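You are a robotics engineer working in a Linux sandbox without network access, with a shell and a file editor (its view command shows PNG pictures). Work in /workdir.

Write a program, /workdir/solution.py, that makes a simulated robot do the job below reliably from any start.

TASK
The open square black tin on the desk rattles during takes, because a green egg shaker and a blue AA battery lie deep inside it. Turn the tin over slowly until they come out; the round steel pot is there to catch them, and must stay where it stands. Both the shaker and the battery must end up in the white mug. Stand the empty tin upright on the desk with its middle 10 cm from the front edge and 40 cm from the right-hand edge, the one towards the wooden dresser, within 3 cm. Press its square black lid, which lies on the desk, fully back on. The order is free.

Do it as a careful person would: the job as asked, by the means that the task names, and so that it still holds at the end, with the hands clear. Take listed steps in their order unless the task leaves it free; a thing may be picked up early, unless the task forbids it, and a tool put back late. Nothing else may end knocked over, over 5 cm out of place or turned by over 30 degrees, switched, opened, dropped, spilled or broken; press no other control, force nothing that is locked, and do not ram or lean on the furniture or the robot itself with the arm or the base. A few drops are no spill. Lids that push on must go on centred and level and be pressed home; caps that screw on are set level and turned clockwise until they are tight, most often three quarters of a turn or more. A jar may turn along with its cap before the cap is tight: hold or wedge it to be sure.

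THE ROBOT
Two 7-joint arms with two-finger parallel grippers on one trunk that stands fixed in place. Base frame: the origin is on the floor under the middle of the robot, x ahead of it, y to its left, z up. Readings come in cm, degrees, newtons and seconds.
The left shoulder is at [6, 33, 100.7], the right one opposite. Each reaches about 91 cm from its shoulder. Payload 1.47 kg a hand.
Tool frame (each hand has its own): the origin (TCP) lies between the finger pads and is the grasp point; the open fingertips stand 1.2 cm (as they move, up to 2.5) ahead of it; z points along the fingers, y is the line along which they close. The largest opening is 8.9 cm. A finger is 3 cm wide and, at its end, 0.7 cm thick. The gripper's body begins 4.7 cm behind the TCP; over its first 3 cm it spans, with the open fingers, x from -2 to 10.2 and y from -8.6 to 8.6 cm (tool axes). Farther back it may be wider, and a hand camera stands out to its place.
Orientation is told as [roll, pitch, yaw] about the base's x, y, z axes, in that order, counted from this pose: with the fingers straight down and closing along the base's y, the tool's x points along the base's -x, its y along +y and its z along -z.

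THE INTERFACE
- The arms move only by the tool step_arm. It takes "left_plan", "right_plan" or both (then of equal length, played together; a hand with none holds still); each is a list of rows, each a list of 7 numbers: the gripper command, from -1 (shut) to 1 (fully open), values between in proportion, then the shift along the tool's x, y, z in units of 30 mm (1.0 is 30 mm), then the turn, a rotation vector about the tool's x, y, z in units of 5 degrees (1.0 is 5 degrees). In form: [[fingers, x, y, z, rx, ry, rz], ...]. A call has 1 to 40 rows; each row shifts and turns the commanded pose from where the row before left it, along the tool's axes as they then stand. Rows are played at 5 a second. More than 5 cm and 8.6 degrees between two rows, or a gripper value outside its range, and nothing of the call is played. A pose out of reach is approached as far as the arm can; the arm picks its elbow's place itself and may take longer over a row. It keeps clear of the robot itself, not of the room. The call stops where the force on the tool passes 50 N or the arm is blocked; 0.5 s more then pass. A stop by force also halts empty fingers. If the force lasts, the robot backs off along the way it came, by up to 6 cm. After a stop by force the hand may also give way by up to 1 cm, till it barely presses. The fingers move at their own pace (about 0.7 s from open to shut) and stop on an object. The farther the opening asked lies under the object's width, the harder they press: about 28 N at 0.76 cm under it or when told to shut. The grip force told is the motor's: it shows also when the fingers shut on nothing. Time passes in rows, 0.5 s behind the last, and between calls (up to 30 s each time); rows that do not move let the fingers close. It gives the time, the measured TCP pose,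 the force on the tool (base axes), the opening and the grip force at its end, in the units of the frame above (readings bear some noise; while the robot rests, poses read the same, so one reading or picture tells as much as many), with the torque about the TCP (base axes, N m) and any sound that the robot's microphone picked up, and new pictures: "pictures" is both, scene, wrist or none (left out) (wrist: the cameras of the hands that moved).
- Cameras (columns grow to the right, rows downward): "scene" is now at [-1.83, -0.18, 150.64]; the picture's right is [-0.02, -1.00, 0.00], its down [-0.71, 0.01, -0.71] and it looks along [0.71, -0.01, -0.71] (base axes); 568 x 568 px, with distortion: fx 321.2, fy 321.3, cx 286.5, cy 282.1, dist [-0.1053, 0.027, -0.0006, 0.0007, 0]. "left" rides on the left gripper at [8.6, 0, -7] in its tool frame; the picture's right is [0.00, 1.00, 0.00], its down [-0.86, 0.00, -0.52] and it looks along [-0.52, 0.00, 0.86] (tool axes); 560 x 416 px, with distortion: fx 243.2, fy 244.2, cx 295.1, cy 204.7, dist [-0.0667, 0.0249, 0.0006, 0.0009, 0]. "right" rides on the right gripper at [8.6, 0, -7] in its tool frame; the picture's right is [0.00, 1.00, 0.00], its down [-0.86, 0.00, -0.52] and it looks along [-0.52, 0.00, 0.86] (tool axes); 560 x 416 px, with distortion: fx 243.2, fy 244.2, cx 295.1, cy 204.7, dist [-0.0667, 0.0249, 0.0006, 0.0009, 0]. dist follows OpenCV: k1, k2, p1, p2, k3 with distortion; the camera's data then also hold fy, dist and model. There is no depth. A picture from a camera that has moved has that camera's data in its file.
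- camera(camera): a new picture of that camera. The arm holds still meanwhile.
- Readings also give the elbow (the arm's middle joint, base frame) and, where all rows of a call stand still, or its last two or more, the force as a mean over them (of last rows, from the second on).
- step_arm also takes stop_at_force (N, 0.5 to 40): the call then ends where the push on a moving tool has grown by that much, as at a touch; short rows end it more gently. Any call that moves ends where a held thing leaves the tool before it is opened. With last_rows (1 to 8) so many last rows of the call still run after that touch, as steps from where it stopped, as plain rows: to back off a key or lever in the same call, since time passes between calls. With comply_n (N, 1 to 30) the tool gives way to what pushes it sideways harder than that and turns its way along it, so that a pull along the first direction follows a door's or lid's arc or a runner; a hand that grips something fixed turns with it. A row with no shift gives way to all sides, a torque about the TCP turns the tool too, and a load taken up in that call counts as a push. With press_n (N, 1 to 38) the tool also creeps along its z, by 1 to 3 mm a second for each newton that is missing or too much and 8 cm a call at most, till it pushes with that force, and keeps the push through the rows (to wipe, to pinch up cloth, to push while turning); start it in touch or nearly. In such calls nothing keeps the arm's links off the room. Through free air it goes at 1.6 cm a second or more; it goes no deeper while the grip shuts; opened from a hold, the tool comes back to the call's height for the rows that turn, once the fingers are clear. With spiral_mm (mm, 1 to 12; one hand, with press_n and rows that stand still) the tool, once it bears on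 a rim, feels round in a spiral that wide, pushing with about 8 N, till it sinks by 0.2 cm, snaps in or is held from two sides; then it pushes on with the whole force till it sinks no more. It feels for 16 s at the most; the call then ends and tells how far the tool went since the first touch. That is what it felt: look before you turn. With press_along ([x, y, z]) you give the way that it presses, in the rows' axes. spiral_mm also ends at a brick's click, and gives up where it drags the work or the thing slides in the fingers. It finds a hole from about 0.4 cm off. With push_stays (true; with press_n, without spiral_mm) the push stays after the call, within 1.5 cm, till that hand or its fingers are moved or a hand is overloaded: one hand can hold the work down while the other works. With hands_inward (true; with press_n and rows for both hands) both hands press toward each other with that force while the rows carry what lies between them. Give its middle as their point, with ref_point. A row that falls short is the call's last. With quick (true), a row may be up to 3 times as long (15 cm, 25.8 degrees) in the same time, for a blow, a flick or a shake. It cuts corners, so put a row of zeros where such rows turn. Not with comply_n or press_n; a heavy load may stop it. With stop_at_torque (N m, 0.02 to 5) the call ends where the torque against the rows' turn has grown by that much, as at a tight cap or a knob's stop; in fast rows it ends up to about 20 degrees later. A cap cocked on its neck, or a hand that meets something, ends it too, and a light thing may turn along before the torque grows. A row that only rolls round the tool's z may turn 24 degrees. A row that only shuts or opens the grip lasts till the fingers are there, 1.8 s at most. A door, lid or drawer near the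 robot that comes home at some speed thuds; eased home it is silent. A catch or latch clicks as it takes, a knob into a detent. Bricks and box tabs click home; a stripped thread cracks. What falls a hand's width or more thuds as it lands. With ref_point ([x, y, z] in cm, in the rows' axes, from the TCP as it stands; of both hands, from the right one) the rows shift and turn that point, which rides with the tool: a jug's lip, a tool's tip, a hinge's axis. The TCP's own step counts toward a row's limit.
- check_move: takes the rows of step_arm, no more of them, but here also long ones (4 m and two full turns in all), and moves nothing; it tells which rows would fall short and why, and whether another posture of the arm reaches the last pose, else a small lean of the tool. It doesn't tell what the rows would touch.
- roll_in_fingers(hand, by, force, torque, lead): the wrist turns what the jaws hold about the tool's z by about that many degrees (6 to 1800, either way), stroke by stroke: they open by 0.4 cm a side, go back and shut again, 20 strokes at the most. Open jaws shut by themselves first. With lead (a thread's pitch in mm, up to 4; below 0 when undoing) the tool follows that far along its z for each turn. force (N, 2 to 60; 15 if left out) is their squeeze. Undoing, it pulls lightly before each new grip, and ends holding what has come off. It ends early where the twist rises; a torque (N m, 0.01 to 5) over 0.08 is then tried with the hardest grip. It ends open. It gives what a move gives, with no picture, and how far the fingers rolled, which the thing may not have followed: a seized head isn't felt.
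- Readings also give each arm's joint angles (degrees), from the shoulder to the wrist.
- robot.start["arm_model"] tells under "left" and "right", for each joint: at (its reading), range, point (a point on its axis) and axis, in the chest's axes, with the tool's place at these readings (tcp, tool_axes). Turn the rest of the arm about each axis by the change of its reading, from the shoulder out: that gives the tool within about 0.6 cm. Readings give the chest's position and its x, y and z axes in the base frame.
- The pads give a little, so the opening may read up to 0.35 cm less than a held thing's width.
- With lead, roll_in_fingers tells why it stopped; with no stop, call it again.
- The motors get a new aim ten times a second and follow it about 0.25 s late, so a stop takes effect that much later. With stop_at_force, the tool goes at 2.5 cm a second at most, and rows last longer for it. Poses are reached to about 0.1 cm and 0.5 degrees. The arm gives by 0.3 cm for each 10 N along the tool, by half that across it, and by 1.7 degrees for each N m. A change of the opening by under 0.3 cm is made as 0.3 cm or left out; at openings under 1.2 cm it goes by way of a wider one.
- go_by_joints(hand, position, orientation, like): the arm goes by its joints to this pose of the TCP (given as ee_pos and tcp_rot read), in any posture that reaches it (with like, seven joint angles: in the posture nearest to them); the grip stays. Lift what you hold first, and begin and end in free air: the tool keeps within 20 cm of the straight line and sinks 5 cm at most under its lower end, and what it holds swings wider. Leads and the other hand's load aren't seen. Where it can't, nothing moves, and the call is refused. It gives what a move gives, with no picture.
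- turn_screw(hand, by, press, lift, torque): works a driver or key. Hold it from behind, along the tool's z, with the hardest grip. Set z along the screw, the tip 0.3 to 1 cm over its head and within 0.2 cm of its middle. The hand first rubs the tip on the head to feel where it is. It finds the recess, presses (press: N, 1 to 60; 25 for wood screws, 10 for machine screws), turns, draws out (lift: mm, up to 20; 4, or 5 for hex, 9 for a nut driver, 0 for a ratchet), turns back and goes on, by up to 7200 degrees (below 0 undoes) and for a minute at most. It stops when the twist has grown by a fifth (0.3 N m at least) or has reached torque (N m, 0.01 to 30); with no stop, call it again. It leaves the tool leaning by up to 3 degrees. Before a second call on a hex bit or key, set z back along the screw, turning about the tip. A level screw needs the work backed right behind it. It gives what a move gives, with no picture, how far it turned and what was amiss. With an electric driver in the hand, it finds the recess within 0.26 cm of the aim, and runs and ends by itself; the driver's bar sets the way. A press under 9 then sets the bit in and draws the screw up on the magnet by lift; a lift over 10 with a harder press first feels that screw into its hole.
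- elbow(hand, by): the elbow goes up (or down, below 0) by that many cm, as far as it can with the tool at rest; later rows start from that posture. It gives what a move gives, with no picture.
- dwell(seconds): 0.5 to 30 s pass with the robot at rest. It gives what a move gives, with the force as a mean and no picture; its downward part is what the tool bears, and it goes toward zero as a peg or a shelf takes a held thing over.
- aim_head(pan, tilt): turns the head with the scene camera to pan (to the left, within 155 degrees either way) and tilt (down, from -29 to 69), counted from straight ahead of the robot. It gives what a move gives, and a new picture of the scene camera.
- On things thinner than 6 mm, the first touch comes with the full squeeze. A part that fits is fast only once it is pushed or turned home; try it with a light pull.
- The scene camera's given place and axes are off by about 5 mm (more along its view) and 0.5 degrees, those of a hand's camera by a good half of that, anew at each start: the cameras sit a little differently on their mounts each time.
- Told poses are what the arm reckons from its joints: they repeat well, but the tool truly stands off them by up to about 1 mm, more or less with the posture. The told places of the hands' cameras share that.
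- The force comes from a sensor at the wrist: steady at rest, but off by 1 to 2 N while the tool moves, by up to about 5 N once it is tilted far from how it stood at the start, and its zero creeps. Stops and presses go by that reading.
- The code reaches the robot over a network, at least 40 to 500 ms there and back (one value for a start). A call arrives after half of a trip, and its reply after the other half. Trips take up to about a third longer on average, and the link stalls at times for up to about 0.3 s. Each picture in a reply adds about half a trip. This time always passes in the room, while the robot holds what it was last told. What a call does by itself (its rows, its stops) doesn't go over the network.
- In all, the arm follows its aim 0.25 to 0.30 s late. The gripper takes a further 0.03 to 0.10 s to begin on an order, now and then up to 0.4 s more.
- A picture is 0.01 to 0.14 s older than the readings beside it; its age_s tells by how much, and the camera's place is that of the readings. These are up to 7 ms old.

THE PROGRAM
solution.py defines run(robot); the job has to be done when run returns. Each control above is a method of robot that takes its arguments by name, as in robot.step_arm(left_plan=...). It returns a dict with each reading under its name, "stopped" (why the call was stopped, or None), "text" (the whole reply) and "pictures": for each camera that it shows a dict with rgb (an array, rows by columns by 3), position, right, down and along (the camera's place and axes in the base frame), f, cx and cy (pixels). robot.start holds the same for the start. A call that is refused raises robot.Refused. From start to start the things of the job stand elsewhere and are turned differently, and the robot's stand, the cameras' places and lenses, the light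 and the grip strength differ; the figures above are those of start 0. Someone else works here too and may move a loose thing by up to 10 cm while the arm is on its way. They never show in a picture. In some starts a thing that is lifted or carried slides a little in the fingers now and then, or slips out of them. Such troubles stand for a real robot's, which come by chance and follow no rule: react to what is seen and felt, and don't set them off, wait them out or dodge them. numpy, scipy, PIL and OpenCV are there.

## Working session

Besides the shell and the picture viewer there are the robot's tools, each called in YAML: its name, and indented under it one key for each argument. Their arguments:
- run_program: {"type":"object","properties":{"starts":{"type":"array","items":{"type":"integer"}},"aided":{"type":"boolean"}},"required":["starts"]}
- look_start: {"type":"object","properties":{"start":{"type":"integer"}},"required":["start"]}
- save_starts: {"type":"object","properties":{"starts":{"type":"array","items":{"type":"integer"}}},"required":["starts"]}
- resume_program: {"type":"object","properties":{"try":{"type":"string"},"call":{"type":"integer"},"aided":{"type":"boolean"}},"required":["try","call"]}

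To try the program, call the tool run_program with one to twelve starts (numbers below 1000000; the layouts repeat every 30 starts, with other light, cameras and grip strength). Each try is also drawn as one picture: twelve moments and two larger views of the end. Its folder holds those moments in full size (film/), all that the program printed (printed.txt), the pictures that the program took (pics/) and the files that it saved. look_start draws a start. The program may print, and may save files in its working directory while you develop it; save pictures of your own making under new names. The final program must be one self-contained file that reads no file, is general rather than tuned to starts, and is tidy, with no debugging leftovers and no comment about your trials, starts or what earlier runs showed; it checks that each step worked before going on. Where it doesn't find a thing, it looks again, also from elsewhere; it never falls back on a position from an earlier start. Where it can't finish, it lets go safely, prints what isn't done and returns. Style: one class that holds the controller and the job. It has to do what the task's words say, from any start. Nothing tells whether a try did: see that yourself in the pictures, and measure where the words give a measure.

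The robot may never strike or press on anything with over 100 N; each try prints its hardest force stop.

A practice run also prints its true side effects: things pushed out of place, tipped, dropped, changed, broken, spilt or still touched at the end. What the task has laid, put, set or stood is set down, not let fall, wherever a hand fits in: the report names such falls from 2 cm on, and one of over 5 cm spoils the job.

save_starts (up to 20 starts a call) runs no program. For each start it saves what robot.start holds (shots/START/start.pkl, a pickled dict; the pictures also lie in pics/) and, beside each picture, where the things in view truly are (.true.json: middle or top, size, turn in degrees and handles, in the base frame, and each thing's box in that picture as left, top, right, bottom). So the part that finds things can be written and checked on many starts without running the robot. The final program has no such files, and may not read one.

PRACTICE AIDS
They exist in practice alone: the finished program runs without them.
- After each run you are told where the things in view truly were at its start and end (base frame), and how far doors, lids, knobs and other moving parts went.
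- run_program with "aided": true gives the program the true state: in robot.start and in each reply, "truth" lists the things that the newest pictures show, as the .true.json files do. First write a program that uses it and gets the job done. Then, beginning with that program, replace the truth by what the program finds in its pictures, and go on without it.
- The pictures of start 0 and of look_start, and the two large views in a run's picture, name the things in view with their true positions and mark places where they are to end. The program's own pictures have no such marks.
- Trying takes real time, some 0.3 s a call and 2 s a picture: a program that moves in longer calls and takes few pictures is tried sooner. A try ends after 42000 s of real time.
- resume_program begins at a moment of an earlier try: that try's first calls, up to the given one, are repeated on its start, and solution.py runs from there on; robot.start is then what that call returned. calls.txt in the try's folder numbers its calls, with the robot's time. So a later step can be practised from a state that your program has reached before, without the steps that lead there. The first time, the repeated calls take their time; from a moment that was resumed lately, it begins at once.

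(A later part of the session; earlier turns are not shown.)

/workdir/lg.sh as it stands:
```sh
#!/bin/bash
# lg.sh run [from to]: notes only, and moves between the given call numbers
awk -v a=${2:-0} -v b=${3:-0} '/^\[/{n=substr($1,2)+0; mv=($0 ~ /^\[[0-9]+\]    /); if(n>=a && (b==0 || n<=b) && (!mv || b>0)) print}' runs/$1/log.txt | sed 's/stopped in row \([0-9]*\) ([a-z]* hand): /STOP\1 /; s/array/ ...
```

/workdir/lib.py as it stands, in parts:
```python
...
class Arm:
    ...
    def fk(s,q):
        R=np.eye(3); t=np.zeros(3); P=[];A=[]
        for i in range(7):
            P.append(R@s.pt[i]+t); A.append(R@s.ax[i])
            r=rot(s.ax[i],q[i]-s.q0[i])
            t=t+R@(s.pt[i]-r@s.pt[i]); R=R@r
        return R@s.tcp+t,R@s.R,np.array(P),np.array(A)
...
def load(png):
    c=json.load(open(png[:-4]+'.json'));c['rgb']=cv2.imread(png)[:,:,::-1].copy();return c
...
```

run_program:
  starts: [5,6,8,9]
  aided: true

```text
start 5: the program ran to its end; ended at 233 s after 110 calls; force stops 0; side effects: none; picture: runs/017_start5/film.png
truly, at the start (base frame, cm): tea tin middle [67.0, -7.0, 81.6], turned -90.0 degrees; cleaning tank middle [64.0, 11.2, 79.8], turned -25.0 degrees; mug middle [61.7, 34.2, 80.7], turned -100.0 degrees; acoustic guitar a string tuning peg middle [41.9, -34.9, 108.4], turned to 0.0 degrees (shut -720.0, open 720.0); acoustic guitar d string tuning peg middle [42.9, -35.3, 112.4], turned to 0.0 degrees (shut -720.0, open 720.0); acoustic guitar low e tuning peg middle [41.0, -34.4, 104.5], turned to 0.0 degrees (shut -720.0, open 720.0); acoustic guitar b string tuning peg middle [37.5, -45.3, 108.4], turned to -0.0 degrees (shut -720.0, open 720.0); acoustic guitar g string tuning peg middle [38.5,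 -45.8, 112.3], turned to -0.0 degrees (shut -720.0, open 720.0); acoustic guitar high e tuning peg middle [36.6, -44.9, 104.4], turned to -0.0 degrees (shut -720.0, open 720.0); lid middle [68.0, -19.0, 76.9], turned -90.0 degrees
truly, at the end (base frame, cm): tea tin middle [67.0, -7.0, 81.6], turned -90.0 degrees; cleaning tank middle [64.0, 11.2, 79.8], turned -25.0 degrees; desk top top [64.5, 13.5, 76.0], turned -90.0 degrees; mug middle [61.7, 34.2, 80.7], turned -100.0 degrees; acoustic guitar low e tuning peg middle [41.2, -34.3, 104.5], turned to -0.0 degrees (shut -720.0, open 720.0); acoustic guitar a string tuning peg middle [42.1, -34.7, 108.4], turned to -0.0 degrees (shut -720.0, open 720.0); acoustic guitar high e tuning peg middle [36.6, -44.8, 104.4], turned to 0.0 degrees (shut -720.0, open 720.0); acoustic guitar b string tuning peg middle [37.6, -45.2, 108.4], turned to 0.0 degrees (shut -720.0, open 720.0); lid middle [68.0, -19.0, 76.9], turned -90.0 degrees; fader controller play button middle [81.1, -4.0, 79.8], slid to -0.0 (shut 0.0, open 0.2)
truly, parts that move: acoustic guitar a string tuning peg turns from -720 (shut) to 720 (open) degrees: 0 at the start, 0 to 0 on the way, -0 at the end; acoustic guitar d string tuning peg turns from -720 (shut) to 720 (open) degrees: 0 at the start, 0 to 0 on the way, -0 at the end; acoustic guitar low e tuning peg turns from -720 (shut) to 720 (open) degrees: 0 at the start, 0 to 0 on the way, -0 at the end; acoustic guitar b string tuning peg turns from -720 (shut) to 720 (open) degrees: -0 at the start, -0 to -0 on the way, 0 at the end; acoustic guitar g string tuning peg turns from -720 (shut) to 720 (open) degrees: -0 at the start, -0 to -0 on the way, 0 at the end; acoustic guitar high e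 tuning peg turns from -720 (shut) to 720 (open) degrees: -0 at the start, -0 to -0 on the way, 0 at the end; fader controller new button slides from 0 (shut) to 2 (open) mm: -0 at the start, -0 to -0 on the way, -0 at the end; fader controller play button slides from 0 (shut) to 2 (open) mm: -0 at the start, -0 to -0 on the way, -0 at the end
[20] STOP stopped in row 9 (right hand): the arm was blocked (forearm on something outside); the commanded pose is now the measured one
Trouble: the right hand was stopped: stopped in row 9 (right hand): the arm was blocked (forearm on something outside); the commanded pose is now the measured one.
[44] STOP stopped in row 10 (right hand): the arm was blocked (forearm on something outside); the commanded pose is now the measured one
Trouble: the right hand was stopped: stopped in row 10 (right hand): the arm was blocked (forearm on something outside); the commanded pose is now the measured one.
[72] STOP stopped in row 10 (right hand): the arm was blocked; the commanded pose is now the measured one
Trouble: the right hand was stopped: stopped in row 10 (right hand): the arm was blocked; the commanded pose is now the measured one.
[98] STOP stopped in row 10 (right hand): the arm was blocked; the commanded pose is now the measured one
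Trouble: the right hand was stopped: stopped in row 10 (right hand): the arm was blocked; the commanded pose is now the measured one.
Not done: find the things; empty the tin into the pot; put the shaker in the mug; put the battery in the mug; stand the tin in its place; put the lid on; press the lid home

start 6: the program ran to its end; ended at 167 s after 79 calls; force stops 0; side effects: none; picture: runs/017_start6/film.png
truly, at the start (base frame, cm): tea tin middle [72.0, -12.0, 81.6], turned -90.0 degrees; cleaning tank middle [69.2, 4.0, 79.8], turned -163.0 degrees; mug middle [66.5, 18.7, 80.7], turned 9.0 degrees; acoustic guitar d string tuning peg middle [47.9, -40.3, 112.4], turned to 0.0 degrees (shut -720.0, open 720.0); acoustic guitar a string tuning peg middle [46.9, -39.9, 108.4], turned to 0.0 degrees (shut -720.0, open 720.0); acoustic guitar low e tuning peg middle [46.0, -39.4, 104.5], turned to 0.0 degrees (shut -720.0, open 720.0); acoustic guitar g string tuning peg middle [43.5, -50.8, 112.3], turned to -0.0 degrees (shut -720.0, open 720.0); acoustic guitar b string tuning peg middle [42.5, -50.4, 108.4], turned to -0.0 degrees (shut -720.0, open 720.0); acoustic guitar high e tuning peg middle [41.6, -49.9, 104.4], turned to -0.0 degrees (shut -720.0, open 720.0)
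truly, at the end (base frame, cm): tea tin middle [72.0, -12.1, 81.6], turned -90.0 degrees; cleaning tank middle [69.1, 4.1, 79.8], turned -163.0 degrees; desk top top [69.5, 8.5, 76.0], turned -90.0 degrees; egg shaker middle [67.0, 5.9, 78.3], turned 63.0 degrees; mug middle [66.5, 18.7, 80.7], turned 9.0 degrees; aa cell middle [70.3, 3.3, 77.1], turned 103.0 degrees; acoustic guitar low e tuning peg middle [46.0, -39.4, 104.5], turned to 0.0 degrees (shut -720.0, open 720.0); acoustic guitar a string tuning peg middle [46.9, -39.9, 108.4], turned to 0.0 degrees (shut -720.0, open 720.0); acoustic guitar d string tuning peg middle [47.9, -40.3, 112.4], turned to 0.0 degrees (shut -720.0, open 720.0); desk pull-out board middle [84.0, 10.0, 71.7], slid to 0.0 (shut 0.0, open 26.0); fader controller middle [95.5, 3.2, 79.0], turned -88.0 degrees; acoustic guitar high e tuning peg middle [41.6, -49.9, 104.4], turned to -0.0 degrees (shut -720.0, open 720.0); lid middle [73.0, -24.0, 76.9], turned -90.0 degrees; acoustic guitar b string tuning peg middle [42.5, -50.4, 108.4], turned to -0.0 degrees (shut -720.0, open 720.0); fader controller jog knob middle [100.3, -8.5, 81.8], turned to 100.0 degrees (shut 0.0, open 270.0)
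truly, parts that move: acoustic guitar d string tuning peg turns from -720 (shut) to 720 (open) degrees: 0 at the start, 0 to 0 on the way, 0 at the end; acoustic guitar a string tuning peg turns from -720 (shut) to 720 (open) degrees: 0 at the start, 0 to 0 on the way, 0 at the end; acoustic guitar low e tuning peg turns from -720 (shut) to 720 (open) degrees: 0 at the start, 0 to 0 on the way, 0 at the end; acoustic guitar g string tuning peg turns from -720 (shut) to 720 (open) degrees: -0 at the start, -0 to -0 on the way, -0 at the end; acoustic guitar b string tuning peg turns from -720 (shut) to 720 (open) degrees: -0 at the start, -0 to -0 on the way, -0 at the end; acoustic guitar high e tuning peg turns from -720 (shut) to 720 (open) degrees: -0 at the start, -0 to -0 on the way, -0 at the end; click fader slides from 0 (shut) to 100 (open) mm: -0 at the start, -0 to -0 on the way, -0 at the end; bass fader slides from 0 (shut) to 100 (open) mm: 45 at the start, 45 to 45 on the way, 45 at the end
Trouble: the left hand did not reach [69.4  4.2 91.9].
[79] FAILED Trouble('the left hand did not reach [ 46.  40. 104.]')

start 8: the program ran to its end; ended at 515 s after 250 calls; force stops 0; side effects: none; picture: runs/017_start8/film.png
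truly, at the start (base frame, cm): tea tin middle [62.0, -12.0, 81.6], turned -90.0 degrees; cleaning tank middle [57.6, 10.2, 79.8], turned 169.0 degrees; desk top top [59.5, 8.5, 76.0], turned -90.0 degrees; mug middle [59.0, 25.2, 80.7], turned -90.0 degrees; acoustic guitar d string tuning peg middle [37.9, -40.3, 112.4], turned to 0.0 degrees (shut -720.0, open 720.0); acoustic guitar a string tuning peg middle [36.9, -39.9, 108.4], turned to 0.0 degrees (shut -720.0, open 720.0); acoustic guitar low e tuning peg middle [36.0, -39.4, 104.5], turned to 0.0 degrees (shut -720.0, open 720.0); acoustic guitar g string tuning peg middle [33.5, -50.8, 112.3], turned to -0.0 degrees (shut -720.0, open 720.0); acoustic guitar b string tuning peg middle [32.5, -50.3, 108.4], turned to -0.0 degrees (shut -720.0, open 720.0); acoustic guitar high e tuning peg middle [31.6, -49.9, 104.4], turned to -0.0 degrees (shut -720.0, open 720.0)
truly, at the end (base frame, cm): tea tin middle [60.9, -7.9, 81.6], turned -89.0 degrees; cleaning tank middle [57.5, 10.3, 79.8], turned 169.0 degrees; desk top top [59.5, 8.5, 76.0], turned -90.0 degrees; egg shaker middle [58.8, 27.1, 78.6], turned 138.0 degrees; mug middle [59.1, 25.3, 80.7], turned -89.0 degrees; aa cell middle [58.8, 26.2, 81.3], turned 105.0 degrees; lid middle [60.9, -7.9, 86.7], turned -90.0 degrees; acoustic guitar low e tuning peg middle [36.0, -39.4, 104.5], turned to 0.0 degrees (shut -720.0, open 720.0); acoustic guitar a string tuning peg middle [36.9, -39.9, 108.4], turned to 0.0 degrees (shut -720.0, open 720.0); acoustic guitar d string tuning peg middle [37.9, -40.3, 112.4], turned to 0.0 degrees (shut -720.0, open 720.0); acoustic guitar high e tuning peg middle [31.6, -49.9, 104.4], turned to -0.0 degrees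 (shut -720.0, open 720.0); acoustic guitar b string tuning peg middle [32.5, -50.3, 108.4], turned to -0.0 degrees (shut -720.0, open 720.0); acoustic guitar g string tuning peg middle [33.5, -50.8, 112.3], turned to -0.0 degrees (shut -720.0, open 720.0); fader controller play button middle [76.1, -8.9, 79.8], slid to -0.0 (shut 0.0, open 0.2); fader controller record button middle [77.2, -12.1, 79.9], slid to -0.0 (shut 0.0, open 0.2); fader controller rewind button middle [76.8, -5.6, 79.9], slid to -0.0 (shut 0.0, open 0.2)
truly, parts that move: acoustic guitar d string tuning peg turns from -720 (shut) to 720 (open) degrees: 0 at the start, 0 to 0 on the way, 0 at the end; acoustic guitar a string tuning peg turns from -720 (shut) to 720 (open) degrees: 0 at the start, 0 to 0 on the way, 0 at the end; acoustic guitar low e tuning peg turns from -720 (shut) to 720 (open) degrees: 0 at the start, 0 to 0 on the way, 0 at the end; acoustic guitar g string tuning peg turns from -720 (shut) to 720 (open) degrees: -0 at the start, -0 to -0 on the way, -0 at the end; acoustic guitar b string tuning peg turns from -720 (shut) to 720 (open) degrees: -0 at the start, -0 to -0 on the way, -0 at the end; acoustic guitar high e tuning peg turns from -720 (shut) to 720 (open) degrees: -0 at the start, -0 to -0 on the way, -0 at the end; fader controller new button slides from 0 (shut) to 2 (open) mm: -0 at the start, -0 to -0 on the way, -0 at the end; fader controller loop button slides from 0 (shut) to 2 (open) mm: -0 at the start, -0 to -0 on the way, -0 at the end
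[52] heard: thud
[80] STOP stopped in row 5 (left hand): the held thing left the tool; the commanded pose is now the measured one
Trouble: the left hand was stopped: stopped in row 5 (left hand): the held thing left the tool; the commanded pose is now the measured one.
Done.

start 9: the program ran to its end; ended at 307 s after 164 calls; force stops 0; side effects: none; picture: runs/017_start9/film.png
truly, at the start (base frame, cm): tea tin middle [67.0, -12.0, 81.6], turned -90.0 degrees; cleaning tank middle [62.0, 11.0, 79.8], turned -93.0 degrees; desk top top [64.5, 8.5, 76.0], turned -90.0 degrees; mug middle [61.1, 25.2, 80.7], turned -3.0 degrees; acoustic guitar d string tuning peg middle [42.9, -40.3, 112.4], turned to 0.0 degrees (shut -720.0, open 720.0); acoustic guitar a string tuning peg middle [41.9, -39.9, 108.4], turned to 0.0 degrees (shut -720.0, open 720.0); acoustic guitar low e tuning peg middle [41.0, -39.4, 104.5], turned to 0.0 degrees (shut -720.0, open 720.0); acoustic guitar g string tuning peg middle [38.5, -50.8, 112.3], turned to -0.0 degrees (shut -720.0, open 720.0); acoustic guitar b string tuning peg middle [37.5, -50.3, 108.4], turned to -0.0 degrees (shut -720.0, open 720.0); acoustic guitar high e tuning peg middle [36.6, -49.9, 104.4], turned to -0.0 degrees (shut -720.0, open 720.0)
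truly, at the end (base frame, cm): tea tin middle [66.3, -7.7, 81.6], turned -90.0 degrees; cleaning tank middle [62.0, 11.1, 79.8], turned -93.0 degrees; desk top top [64.5, 8.5, 76.0], turned -90.0 degrees; egg shaker middle [58.5, 25.5, 78.6], turned 55.0 degrees; mug middle [61.1, 25.0, 80.7], turned -3.0 degrees; aa cell middle [59.9, 25.8, 81.1], turned 86.0 degrees; acoustic guitar low e tuning peg middle [41.0, -39.4, 104.5], turned to 0.0 degrees (shut -720.0, open 720.0); acoustic guitar a string tuning peg middle [41.9, -39.9, 108.4], turned to 0.0 degrees (shut -720.0, open 720.0); acoustic guitar d string tuning peg middle [42.9, -40.3, 112.4], turned to 0.0 degrees (shut -720.0, open 720.0); lid middle [66.3, -7.7, 86.7], turned -90.0 degrees; acoustic guitar high e tuning peg middle [36.6, -49.9, 104.4], turned to -0.0 degrees (shut -720.0, open 720.0); acoustic guitar b string tuning peg middle [37.5, -50.3, 108.4], turned to -0.0 degrees (shut -720.0, open 720.0); acoustic guitar g string tuning peg middle [38.5, -50.8, 112.3], turned to -0.0 degrees (shut -720.0, open 720.0)
truly, parts that move: acoustic guitar d string tuning peg turns from -720 (shut) to 720 (open) degrees: 0 at the start, 0 to 0 on the way, 0 at the end; acoustic guitar a string tuning peg turns from -720 (shut) to 720 (open) degrees: 0 at the start, 0 to 0 on the way, 0 at the end; acoustic guitar low e tuning peg turns from -720 (shut) to 720 (open) degrees: 0 at the start, 0 to 0 on the way, 0 at the end; acoustic guitar g string tuning peg turns from -720 (shut) to 720 (open) degrees: -0 at the start, -0 to -0 on the way, -0 at the end; acoustic guitar b string tuning peg turns from -720 (shut) to 720 (open) degrees: -0 at the start, -0 to -0 on the way, -0 at the end; acoustic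 guitar high e tuning peg turns from -720 (shut) to 720 (open) degrees: -0 at the start, -0 to -0 on the way, -0 at the end; fader controller new button slides from 0 (shut) to 2 (open) mm: -0 at the start, -0 to -0 on the way, -0 at the end; fader controller play button slides from 0 (shut) to 2 (open) mm: -0 at the start, -0 to -0 on the way, -0 at the end
Done.
```

```bash
cd /workdir && W=135 ./lg.sh 017_start5 12 22 | grep -v see; echo; W=135 ./lg.sh 017_start6 58 79; echo; W=135 ./lg.sh 017_start8 72 90
```

```text
[13] step l [63.19 7.36 94.77] [ 0. 0. -100.] g 8.87 F [-0.2 -0.1 0. ] q [ 55 41 -48 74 30 77 88] el [ 22 17 121] 
[14] elbo l [63.17 7.35 94.76] [ 0. 0. -100.] g 8.87 F [-0.1 -0.1 -0.1] q [ 44 35 -28 75 16 74 95] el [ 23 21 122] 
[15] step l [63.26 7.41 94.71] [ 0. 0. -100.] g 8.87 F [-0.1 -0.3 -0.3] q [ 44 35 -28 75 17 74 95] el [ 23 20 122] 
[16] calibrated left [ 0.2 0.05 -0.29 -0.02 0.04 -0. 64.07 11.31] 0.55
[17] step l [58.32 36.04 94.88] [ 0. 0. 180.] g 8.87 F [0.1 0. 0.1] q [ 21 12 -26 106 6 63 -8] el [ 17 31 128] 
[19] step l [ 46.1 40.03 104.09] [ 0. -0. -180.] g 8.87 F [ 0. -0.4 -0.4] q [ 19 -16 -26 119 -7 75 -4] el [ 4 36 130] 
[20] step r [ 62.67 -10.96 100.48] [ 2. -3. -13.] g 8.87 F [-0.5 0.2 -0.3] q [ 156 -42 -111 78 -40 82 -124] el [ 27 -37 121] STOP9 the 
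[20] STOP STOP9 the arm was blocked (forearm on something outside); the commanded pose is now the measured one
[20] TROUBLE the right hand was stopped: STOP9 the arm was blocked (forearm on something outside); the commanded pose is now the measur
[21] step l [ 46.11 40.03 104.09] [ 0. -0. -180.] g 8.87 F [ 0.3 -0.4 -0.1] q [ 19 -16 -26 119 -7 75 -4] el [ 4 36 130] 
[22] step l [ 46.11 40.04 104.09] [ 0. -0. -180.] g 8.87 F [ 0.2 -0.4 0. ] q [ 19 -16 -26 119 -7 75 -4] el [ 4 36 130] 

[58] step r [ 53.99 -12.11 100. ] [ 0. 78. -180.] g 8.89 F [-1.3 2.2 1.8] q [ 11 -9 22 144 -129 42 149] el [ 6 -31 130] 
[59] go_b r [ 53.96 -11.96 99.93] [ 0. 15. -180.] g 8.89 F [0.2 0.2 0.4] q [ 46 0 -20 116 -8 51 30] el [ 11 -31 130] 
[60] step r [ 54.05 -12.08 100.11] [ 0. 15. 180.] g 8.89 F [0.4 0.4 0.9] q [ 46 -1 -20 116 -9 51 31] el [ 11 -31 130] 
[61] step r [ 45.99 -19.95 103.94] [ -0. 0. 180.] g 8.89 F [ 0.3 -0.3 0.4] q [ 42 -12 -22 117 -5 74 22] el [ 6 -36 130] 
[62] step l [60.46 4.09 91.27] [ -0. 20. 180.] g 8.89 F [ 0.1 0. -0.2] q [ 50 21 -21 106 -5 37 34] el [ 17 23 126] 
[64] step l [65.02 6.63 91.28] [ 0. 20. -180.] g 8.89 F [ 0.3 -0.4 0.2] q [ 43 26 -20 99 0 38 27] el [ 20 22 125] 
[66] step l [64.93 1.49 91.29] [ 0. 20. -180.] g 8.89 F [ 0. -0.4 0. ] q [ 48 31 -21 92 1 41 31] el [ 20 20 123] 
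[67] see pot 0.83 err [-0.05 0.13 0. ]
[67] see pot 0.87 err [-0.05 0.06 0. ]
[67] see pot 0.85 err [-0.09 0.03 0. ]
[67] see pot 0.83 err [-0.05 0.13 0. ]
[67] item shaker (([-0.04, -0.61, 0.2 ]), 84) true [ -3.4 1.4 137. ] 78.3 115 pot err [-0.07 0.07]
[67] plan shaker [-3.37 0.71 78.5 ] None
[67] roll shaker [-3.37 0.71 78.5 ] [ 2.3 -0.41 -0.12]
[68] step l [64.97 1.53 91.3 ] [ 0. 20. -180.] g 0.0 F [ 0. -0.3 0. ] q [ 48 31 -21 92 1 41 31] el [ 20 20 123] 
[69] step l [65.21 4.83 91.22] [ -0. -6. 170.] g 0.0 F [0.3 0. 0.1] q [ 31 49 -12 54 10 84 11] el [ 28 21 116] 
[70] step l [65.21 4.86 84.4 ] [ -0. -6. 170.] g 0.0 F [0.6 0.3 0.2] q [ 32 51 -11 62 10 74 10] el [ 29 20 115] 
[71] step l [65.22 4.89 83.21] [ 0. -6. 170.] g 0.0 F [ 0.4 -0.1 0.7] q [ 31 51 -11 63 11 72 10] el [ 29 20 115] STOP13 the force on th
[71] touch [-0. -0.01 0. ]
[72] step l [69.35 4.2 82.92] [ 0. -6. 170.] g 0.0 F [ 0.5 -0.9 3.7] q [ 26 70 -10 29 11 87 12] el [ 33 21 106] 
[73] step l [69.28 4.34 83.06] [ 0. -6. 170.] g 0.0 F [ 0.2 -0.1 0.2] q [ 26 75 -10 20 11 91 12] el [ 33 21 104] 
[74] step l [69.16 4.3 84.16] [ 0. -6. 170.] g 0.0 F [0.5 0.3 0. ] q [ 26 74 -10 20 11 92 12] el [ 33 21 104] 
[75] step l [69.15 4.28 84.94] [ 0. -6. 170.] g 0.0 F [0.3 0. 0. ] q [25 70 -4 26 5 90 13] el [ 33 21 106] 
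[76] step l [69.14 4.28 84.91] [ -0. -6. 170.] g 0.0 F [ 0.2 0. -0.1] q [25 70 -4 26 5 90 13] el [ 33 21 106] 
[76] TROUBLE the left hand did not reach [69.4 4.2 91.9]
[77] step l [68.98 4.27 86.46] [ -0. -5. 170.] g 0.0 F [ 0.1 -0.1 0.9] q [25 72 -3 20 4 94 13] el [ 33 21 105] 
[78] step l [68.96 4.31 86.4 ] [ -0. -6. 170.] g 8.89 F [0.5 0. 0. ] q [25 72 -3 20 4 94 13] el [ 33 21 105] 
[79] step l [68.8 4.39 87.5 ] [ -0. -6. 170.] g 8.89 F [0.2 0. 0. ] q [25 69 -2 24 3 93 13] el [ 33 21 106] 
[79] FAILED Trouble('the left hand did not reach [ 46. 40. 104.]')
[79] Traceback (most recent call last):

[72] step l [58.99 10.21 84.57] [ 6. 6. -164.] g 4.99 F [-0.2 0. 0.1] q [ 21 23 2 110 0 39 39] el [ 21 27 126] 
[73] step l [59.02 10.1 84.77] [ 6. 6. -164.] g 4.99 F [-0.3 -0.1 0.3] q [ 22 23 2 110 0 38 39] el [ 21 27 126] 
[74] step l [59.13 10.24 84.65] [ 6. 6. -164.] g 4.99 F [-0.2 0.1 0.2] q [ 21 23 2 110 0 38 39] el [ 21 27 126] 
[75] step l [59.03 10.11 84.78] [ 6. 6. -164.] g 4.99 F [-0.3 0.1 0.1] q [ 21 23 2 110 1 39 38] el [ 21 27 126] 
[76] step l [59.07 10.19 81.61] [ 6. 6. -164.] g 4.99 F [-0.3 0. 0.6] q [ 21 26 2 111 0 35 38] el [ 22 26 125] 
[77] step l [59.33 9.95 80.47] [ 6. 6. -164.] g 4.99 F [-0.2 0.2 0.3] q [ 21 28 2 110 0 34 38] el [ 23 26 124] 
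[77] short shaker [-0.06 -0.14 0.03]
[78] step l [59.25 9.93 80.44] [ 6. 6. -164.] g 4.23 F [0. 0.1 0. ] q [ 22 28 2 111 0 33 39] el [ 23 26 124] 
[79] step l [59.31 9.98 82.5 ] [ 6. 6. -164.] g 4.23 F [-0.2 0. -0.2] q [ 21 26 2 110 0 36 38] el [ 22 26 125] 
[79] lifted shaker 4.23
[80] step l [59.14 9.9 89.42] [ 6. 6. -164.] g 0.0 F [-0.5 -0.2 0.2] q [ 22 19 2 107 0 45 40] el [ 19 28 127] STOP5 the held thing left
[80] STOP STOP5 the held thing left the tool; the commanded pose is now the measured one
[80] TROUBLE the left hand was stopped: STOP5 the held thing left the tool; the commanded pose is now the measured one
[81] step l [59.16 9.9 93.77] [ 6. 6. -164.] g 0.0 F [-0.3 0.3 0. ] q [ 22 16 2 104 0 51 39] el [ 18 28 127] 
[82] step l [59.18 9.88 93.78] [ 6. 6. -164.] g 8.88 F [-0.5 0.3 0.2] q [ 22 16 2 104 0 51 39] el [ 18 28 127] 
[83] step l [ 45.97 40.02 104.02] [ -0. -0. 180.] g 8.88 F [0. 0.1 0.3] q [ 5 -14 -13 120 -3 75 -7] el [ 4 34 130] 
[84] step r [ 46.04 -20.05 104.02] [ -0. 0. -180.] g 8.88 F [0.2 0.2 0. ] q [ 44 -13 -24 117 -5 74 22] el [ 6 -36 130] 
[85] step r [ 46.04 -20.05 104.02] [ -0. 0. -180.] g 8.88 F [-0.1 0.2 0. ] q [ 44 -13 -24 117 -5 74 22] el [ 6 -36 130] 
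[86] step r [ 46.04 -20.05 104.02] [ -0. 0. -180.] g 8.88 F [0.3 0.3 0. ] q [ 44 -13 -24 117 -5 74 22] el [ 6 -36 130] 
[87] step l [48.88 10.49 91.37] [ 0. 20. -180.] g 8.88 F [-0.4 0.1 0.2] q [ 15 -4 15 136 -17 31 44] el [ 9 31 130] 
[89] step l [53.31 13.24 91.28] [ -0. 20. 180.] g 8.88 F [-0.2 0.4 0.5] q [ 12 2 13 131 -17 30 38] el [ 12 31 130] 
```

```bash
cd /workdir && W=120 ./lg.sh 017_start8 90 | grep -v "see pot\|see mug\|see tin"; echo;  W=120 ./lg.sh 017_start9 20 | grep -v "see pot\|see mug\|see tin"
```

```text
[92] item shaker (([-0.05, 0.05, 0.2 ]), 36) true [ -0.6 -0.2 127. ] 78.3 115 pot err [-0.06 0.25]
[92] plan shaker [-0.59 -0.4 78.5 ] (([ 0., 0., 36.]), 0.8, 0)
[97] short shaker [0.1 0.1 0.1]
[99] lifted shaker 4.23
[104] carry shaker (([ 0.07, -0.05, 1.58]), 113, 0)
[105] release shaker 87.2 1.96
[117] battery score 0.67 0.0
[117] item battery (([-0.1 , 0.05, -0.04]), 129) true [ -3.3 -2.7 128. ] 77.1 170 pot err [-0.06 0.25]
[117] plan battery [-3.35 -2.9 77.06] None
[117] roll battery [-3.35 -2.9 77.06] [ 0.81 0.67 -0.17]
[121] touch [ 0.14 -0.11 0.14]
[131] battery score 0.64 0.0
[131] item battery (([-0.15, 0.06, -0.04]), 127) true [ -2.8 -2.2 128. ] 77.1 105 pot err [-0.06 0.24]
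[131] plan battery [-2.89 -2.37 77.06] None
[131] roll battery [-2.89 -2.37 77.06] [ 0.74 0.55 -0.1 ]
[135] touch [-0.03 -0.17 0.46]
[145] battery score 0.58 0.0
[145] item battery (([ 0.01, 0.09, -0.04]), 127) true [ 1.6 0.4 122. ] 77.1 0 pot err [-0.08 0.24]
[145] plan battery [ 1.69 0.25 77.06] (([-10., 0., 127.]), 0.3, 0.6)
[150] short battery [0.06 0.05 1.11]
[152] lifted battery 0.0
[162] battery score 0.59 0.0
[162] item battery (([-0.03, -0.01, -0.04]), 122) true [ 1.5 0.4 122. ] 77.1 2 pot err [-0.12 0.2 ]
[162] plan battery [ 1.59 0.18 77.06] (([-10., 0., 122.]), 0.3, 0.6)
[169] short battery [-0.07 -0.01 1.3 ]
[171] lifted battery 0.0
[179] battery score 0.6 0.0
[179] item battery (([-0.05, -0.04, -0.04]), 122) true [ 1.6 0.4 122. ] 77.1 2 pot err [-0.04 0.19]
[179] plan battery [ 1.59 0.17 77.06] (([-10., 0., 122.]), 0.3, 0.6)
[184] short battery [ 0.05 -0.02 0.03]
[186] lifted battery 1.4
[191] carry battery (([0.63, 0.01, 2.22]), 15, 0)
[192] release battery 84.1 4.34
[209] tin down [0. 0.08 0.04]
[215] see lid 0.67 err [-0.02 -0.01 0.29]
[217] see lid 0.57 err [ 0.01 -0.04 -0. ]
[223] lid held lid (([-0.33, -0.07, 1.3 ]), 12, 0) [-6.4 0.2 0. ]
[223] in hand 0.54 [0.08 0.04]
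[225] lid touch -0.05
[228] lid level -0.77 [0.1, 0.0, 0.0]
[230] lid pushed -1.38 [-0.8, 0.0, 2.6]
[234] see closed tin 0.59 err [-0.07 -0.01 -0.09]
[237] press 3 [ 0. 0.01 -0.02]
[238] press 25 True [ 0.36 0.03 -0.1 ] [0.0, 0.2, -0.1]
[240] pressed [-0.06 0.04 -0.13] [-0.2, 0.1, 0.6]
[244] see closed tin 0.59 err [0.04 0.04 0. ]

[27] calibrated right [ -0.17 0.04 0.36 -0.01 -0.01 -0.01 67.03 -11.97] 0.42
[29] desk err 0.55 0.75 0.21 0.22
[46] held tin (([-1.49, -0.09, 1.13]), 0, 0)
[48] held tin (([-1.48, -0.03, 1.12]), 60, 0)
[53] held tin (([-1.46, -0.03, 1.13]), 135, 0)
[55] held tin (([-1.73, -0.03, 1.17]), 1, 0)
[67] item shaker (([-0.09, -0.39, 0.2 ]), 104) true [-0.4 1.7 55. ] 78.3 115 pot err [0.03 0.1 ]
[67] plan shaker [-0.52 1.21 78.5 ] (([ 0., 0., 104.]), 0.65, -0.6)
[72] short shaker [-0.01 -0.03 0.1 ]
[74] lifted shaker 4.22
[79] carry shaker (([-0.92, -0.01, 1.87]), 114, 0)
[80] release shaker 87.26 2.06
[92] battery score 0.7 0.0
[92] item battery (([ 0.02, -0. , -0.04]), 97) true [ 2.2 0.9 97. ] 77.1 75 pot err [0.04 0.1 ]
[92] plan battery [ 2.18 0.8 77.06] (([-14., 0., 97.]), 0.3, 0)
[98] short battery [-0.03 0. -0.01]
[100] lifted battery 1.41
[105] carry battery (([-0.2 , 0.05, 2.01]), 90, 0)
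[106] release battery 84.08 4.33
[123] tin down [-0.03 -0.03 -0.13]
[129] see lid 0.65 err [0.09 0.09 0.72]
[131] see lid 0.55 err [0.04 0.06 0.47]
[137] lid held lid (([-0.35, -0.02, 1.3 ]), 12, 0) [-6.4 0. 0. ]
[137] in hand 0.47 [-0.04 0.07]
[139] lid touch -0.08
[142] lid level -0.72 [0.2, 0.1, 0.1]
[144] lid pushed -1.34 [0.2, 0.6, 1.3]
[148] see closed tin 0.49 err [-0.03 0.05 0. ]
[151] press 3 [ 0.08 -0.01 0.09]
[152] press 25 True [ 0.16 -0.02 0. ] [-1.3, -0.2, 2.3]
[154] pressed [-0.03 0. -0.02] [-0.1, 0.0, 1.0]
[158] see closed tin 0.51 err [0.05 0.07 0.16]
```

```bash
cd /workdir && W=100 ./lg.sh 017_start8 146 151; W=100 ./lg.sh 017_start8 166 170;W=100 ./lg.sh 017_start8 181 185; W=135 ./lg.sh 017_start5 1 4;  python - <<'E'
import pickle,glob,numpy as np
from lib import *
np.set_printoptions(precision=1,suppress=True,linewidth=200)
P=[];Q=[];L=[]
for k in range(30):
    s=pickle.load(open(f'shots/{k}/start.pkl','rb')); P.append(s['right_ee_pos']+s['right_tcp_rot']); Q.append(s['right_joint angles']); L.append(s['left_ee_pos']+s['left_tcp_rot'])
for A in (P,Q,L): print(np.min(A,0),np.max(A,0))
a=Arm(s['arm_model']['right']); print(a.rng.T)
for q in ([156,-42,-111,78,-40,82,-124],[24,42,-21,85,17,44,-2],[42,-12,-22,117,-5,74,22]):
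    t,R,Pp,A=a.fk(q); print(t); print(Pp.T)
E
```

```text
[146] step l [53.24 7.93 91.35] [ -0. 20. 180.] g 1.96 F [0.1 0.4 0.4] q [ -9 8 40 125 -27 35 50] el
[147] step l [58.42 10.83 88.49] [-10. -0. 127.] g 1.96 F [-0.2 0.2 0.9] q [-12 27 44 104 -34 56 -6]
[148] step l [58.32 10.92 83.49] [-10. 0. 127.] g 1.96 F [-0.1 0.3 0.8] q [-10 31 41 107 -38 50 -2] 
[149] step l [58.36 10.92 80.5 ] [-10. -0. 127.] g 1.96 F [-0.1 0.5 0.5] q [ -9 35 39 107 -42 48 1] 
[150] step l [58.39 11. 80.32] [-10. -0. 127.] g 1.96 F [0.2 0.6 0.9] q [ -9 35 39 107 -42 48 1] el 
[150] short battery [0.06 0.05 1.11]
[151] step l [58.39 11. 80.29] [-10. -0. 127.] g 0.0 F [-0.3 0.6 0.5] q [ -9 35 39 107 -42 48 0] el 
[166] step l [58.22 10.89 88.49] [-10. -0. 122.] g 1.96 F [0. 0.4 0.6] q [ 7 21 21 107 -21 50 -18] e
[167] step l [58.23 10.84 83.51] [-10. -0. 122.] g 1.96 F [0.1 0.8 0.5] q [ 8 26 19 109 -24 44 -16] 
[168] step l [58.25 10.83 80.57] [-10. 0. 122.] g 1.96 F [0.5 0.5 0.9] q [ 10 28 16 110 -25 40 -15] 
[169] step l [58.27 10.81 80.5 ] [-10. 0. 122.] g 1.96 F [0.1 0.5 0.7] q [ 10 28 16 110 -25 40 -15] 
[169] short battery [-0.07 -0.01 1.3 ]
[170] step l [58.28 10.82 80.51] [-10. 0. 122.] g 0.0 F [0.1 0.3 0.9] q [ 10 28 16 110 -25 40 -15] e
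[181] step l [58.25 10.81 88.46] [-10. 0. 122.] g 1.96 F [-0.1 0.7 0.7] q [ 7 21 21 107 -21 50 -19] 
[182] step l [58.21 10.92 83.46] [-10. -0. 122.] g 1.96 F [-0.2 0.8 0.7] q [ 8 26 19 109 -24 44 -16]
[183] step l [58.29 10.75 80.53] [-10. 0. 122.] g 1.96 F [-0.1 0.4 0.5] q [ 9 29 18 110 -26 40 -14] 
[184] step l [58.36 11. 79.25] [-10. -0. 122.] g 1.96 F [-0.2 0.7 0.6] q [ 9 30 17 109 -27 39 -13] e
[184] short battery [ 0.05 -0.02 0.03]
[185] step l [58.36 11.01 79.25] [-10. -0. 122.] g 1.4 F [0.1 0.4 0.5] q [ 9 30 17 109 -27 39 -13] e
[1] step l [ 50.01 24.05 108.01] [0. 0. 0.] g 8.87 F [ 0. -0.4 -0.5] q [ 58 -8 -43 105 -6 81 -164] el [ 9 35 130] 
[3] step r [ 49.93 -13.98 108.02] [-0. 0. 0.] g 8.87 F [-0.2 0.1 0.1] q [ 124 -28 -81 97 -28 88 -135] el [ 18 -41 127] 
[ 32.7 -25.2 110.8  -0.1  -0.1  -0.2] [ 44.4 -11.4 121.6   0.1   0.1   0.1]
[  53.9  -40.1  -55.9   95.2  -32.5   86.2 -141.7] [  98.1  -17.7  -15.7  120.9   -5.1  109.6 -134.7]
[ 31.8   4.2 111.3  -0.1  -0.1  -0.2] [ 41.5  20.4 120.9   0.1   0.1   0.1]
[[-175. -116. -175.   -3. -175.  -95. -175.]
 [ 175.  118.  175.  181.  175.  178.  175.]]
[ 63.1 -11.6 100.3]
[[  6.    6.   23.9  27.2  56.   56.   62.2]
 [-33.  -33.  -41.  -37.1 -17.3 -17.3 -12. ]
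 [100.7 100.7 122.5 121.2 124.5 124.5 115.3]]
[ 73.2 -24.1  83.7]
[[  6.    6.   23.9  28.   60.6  60.6  70.1]
 [-33.  -33.  -25.  -25.3 -23.9 -23.9 -24.1]
 [100.7 100.7 122.5 119.2 106.3 106.3  98.4]]
[ 46.3 -20.3 103.8]
[[  6.    6.    1.5   6.3  39.1  39.1  46.2]
 [-33.  -33.  -37.1 -35.4 -23.  -23.  -20.2]
 [100.7 100.7 129.4 130.4 128.5 128.5 118.8]]
```

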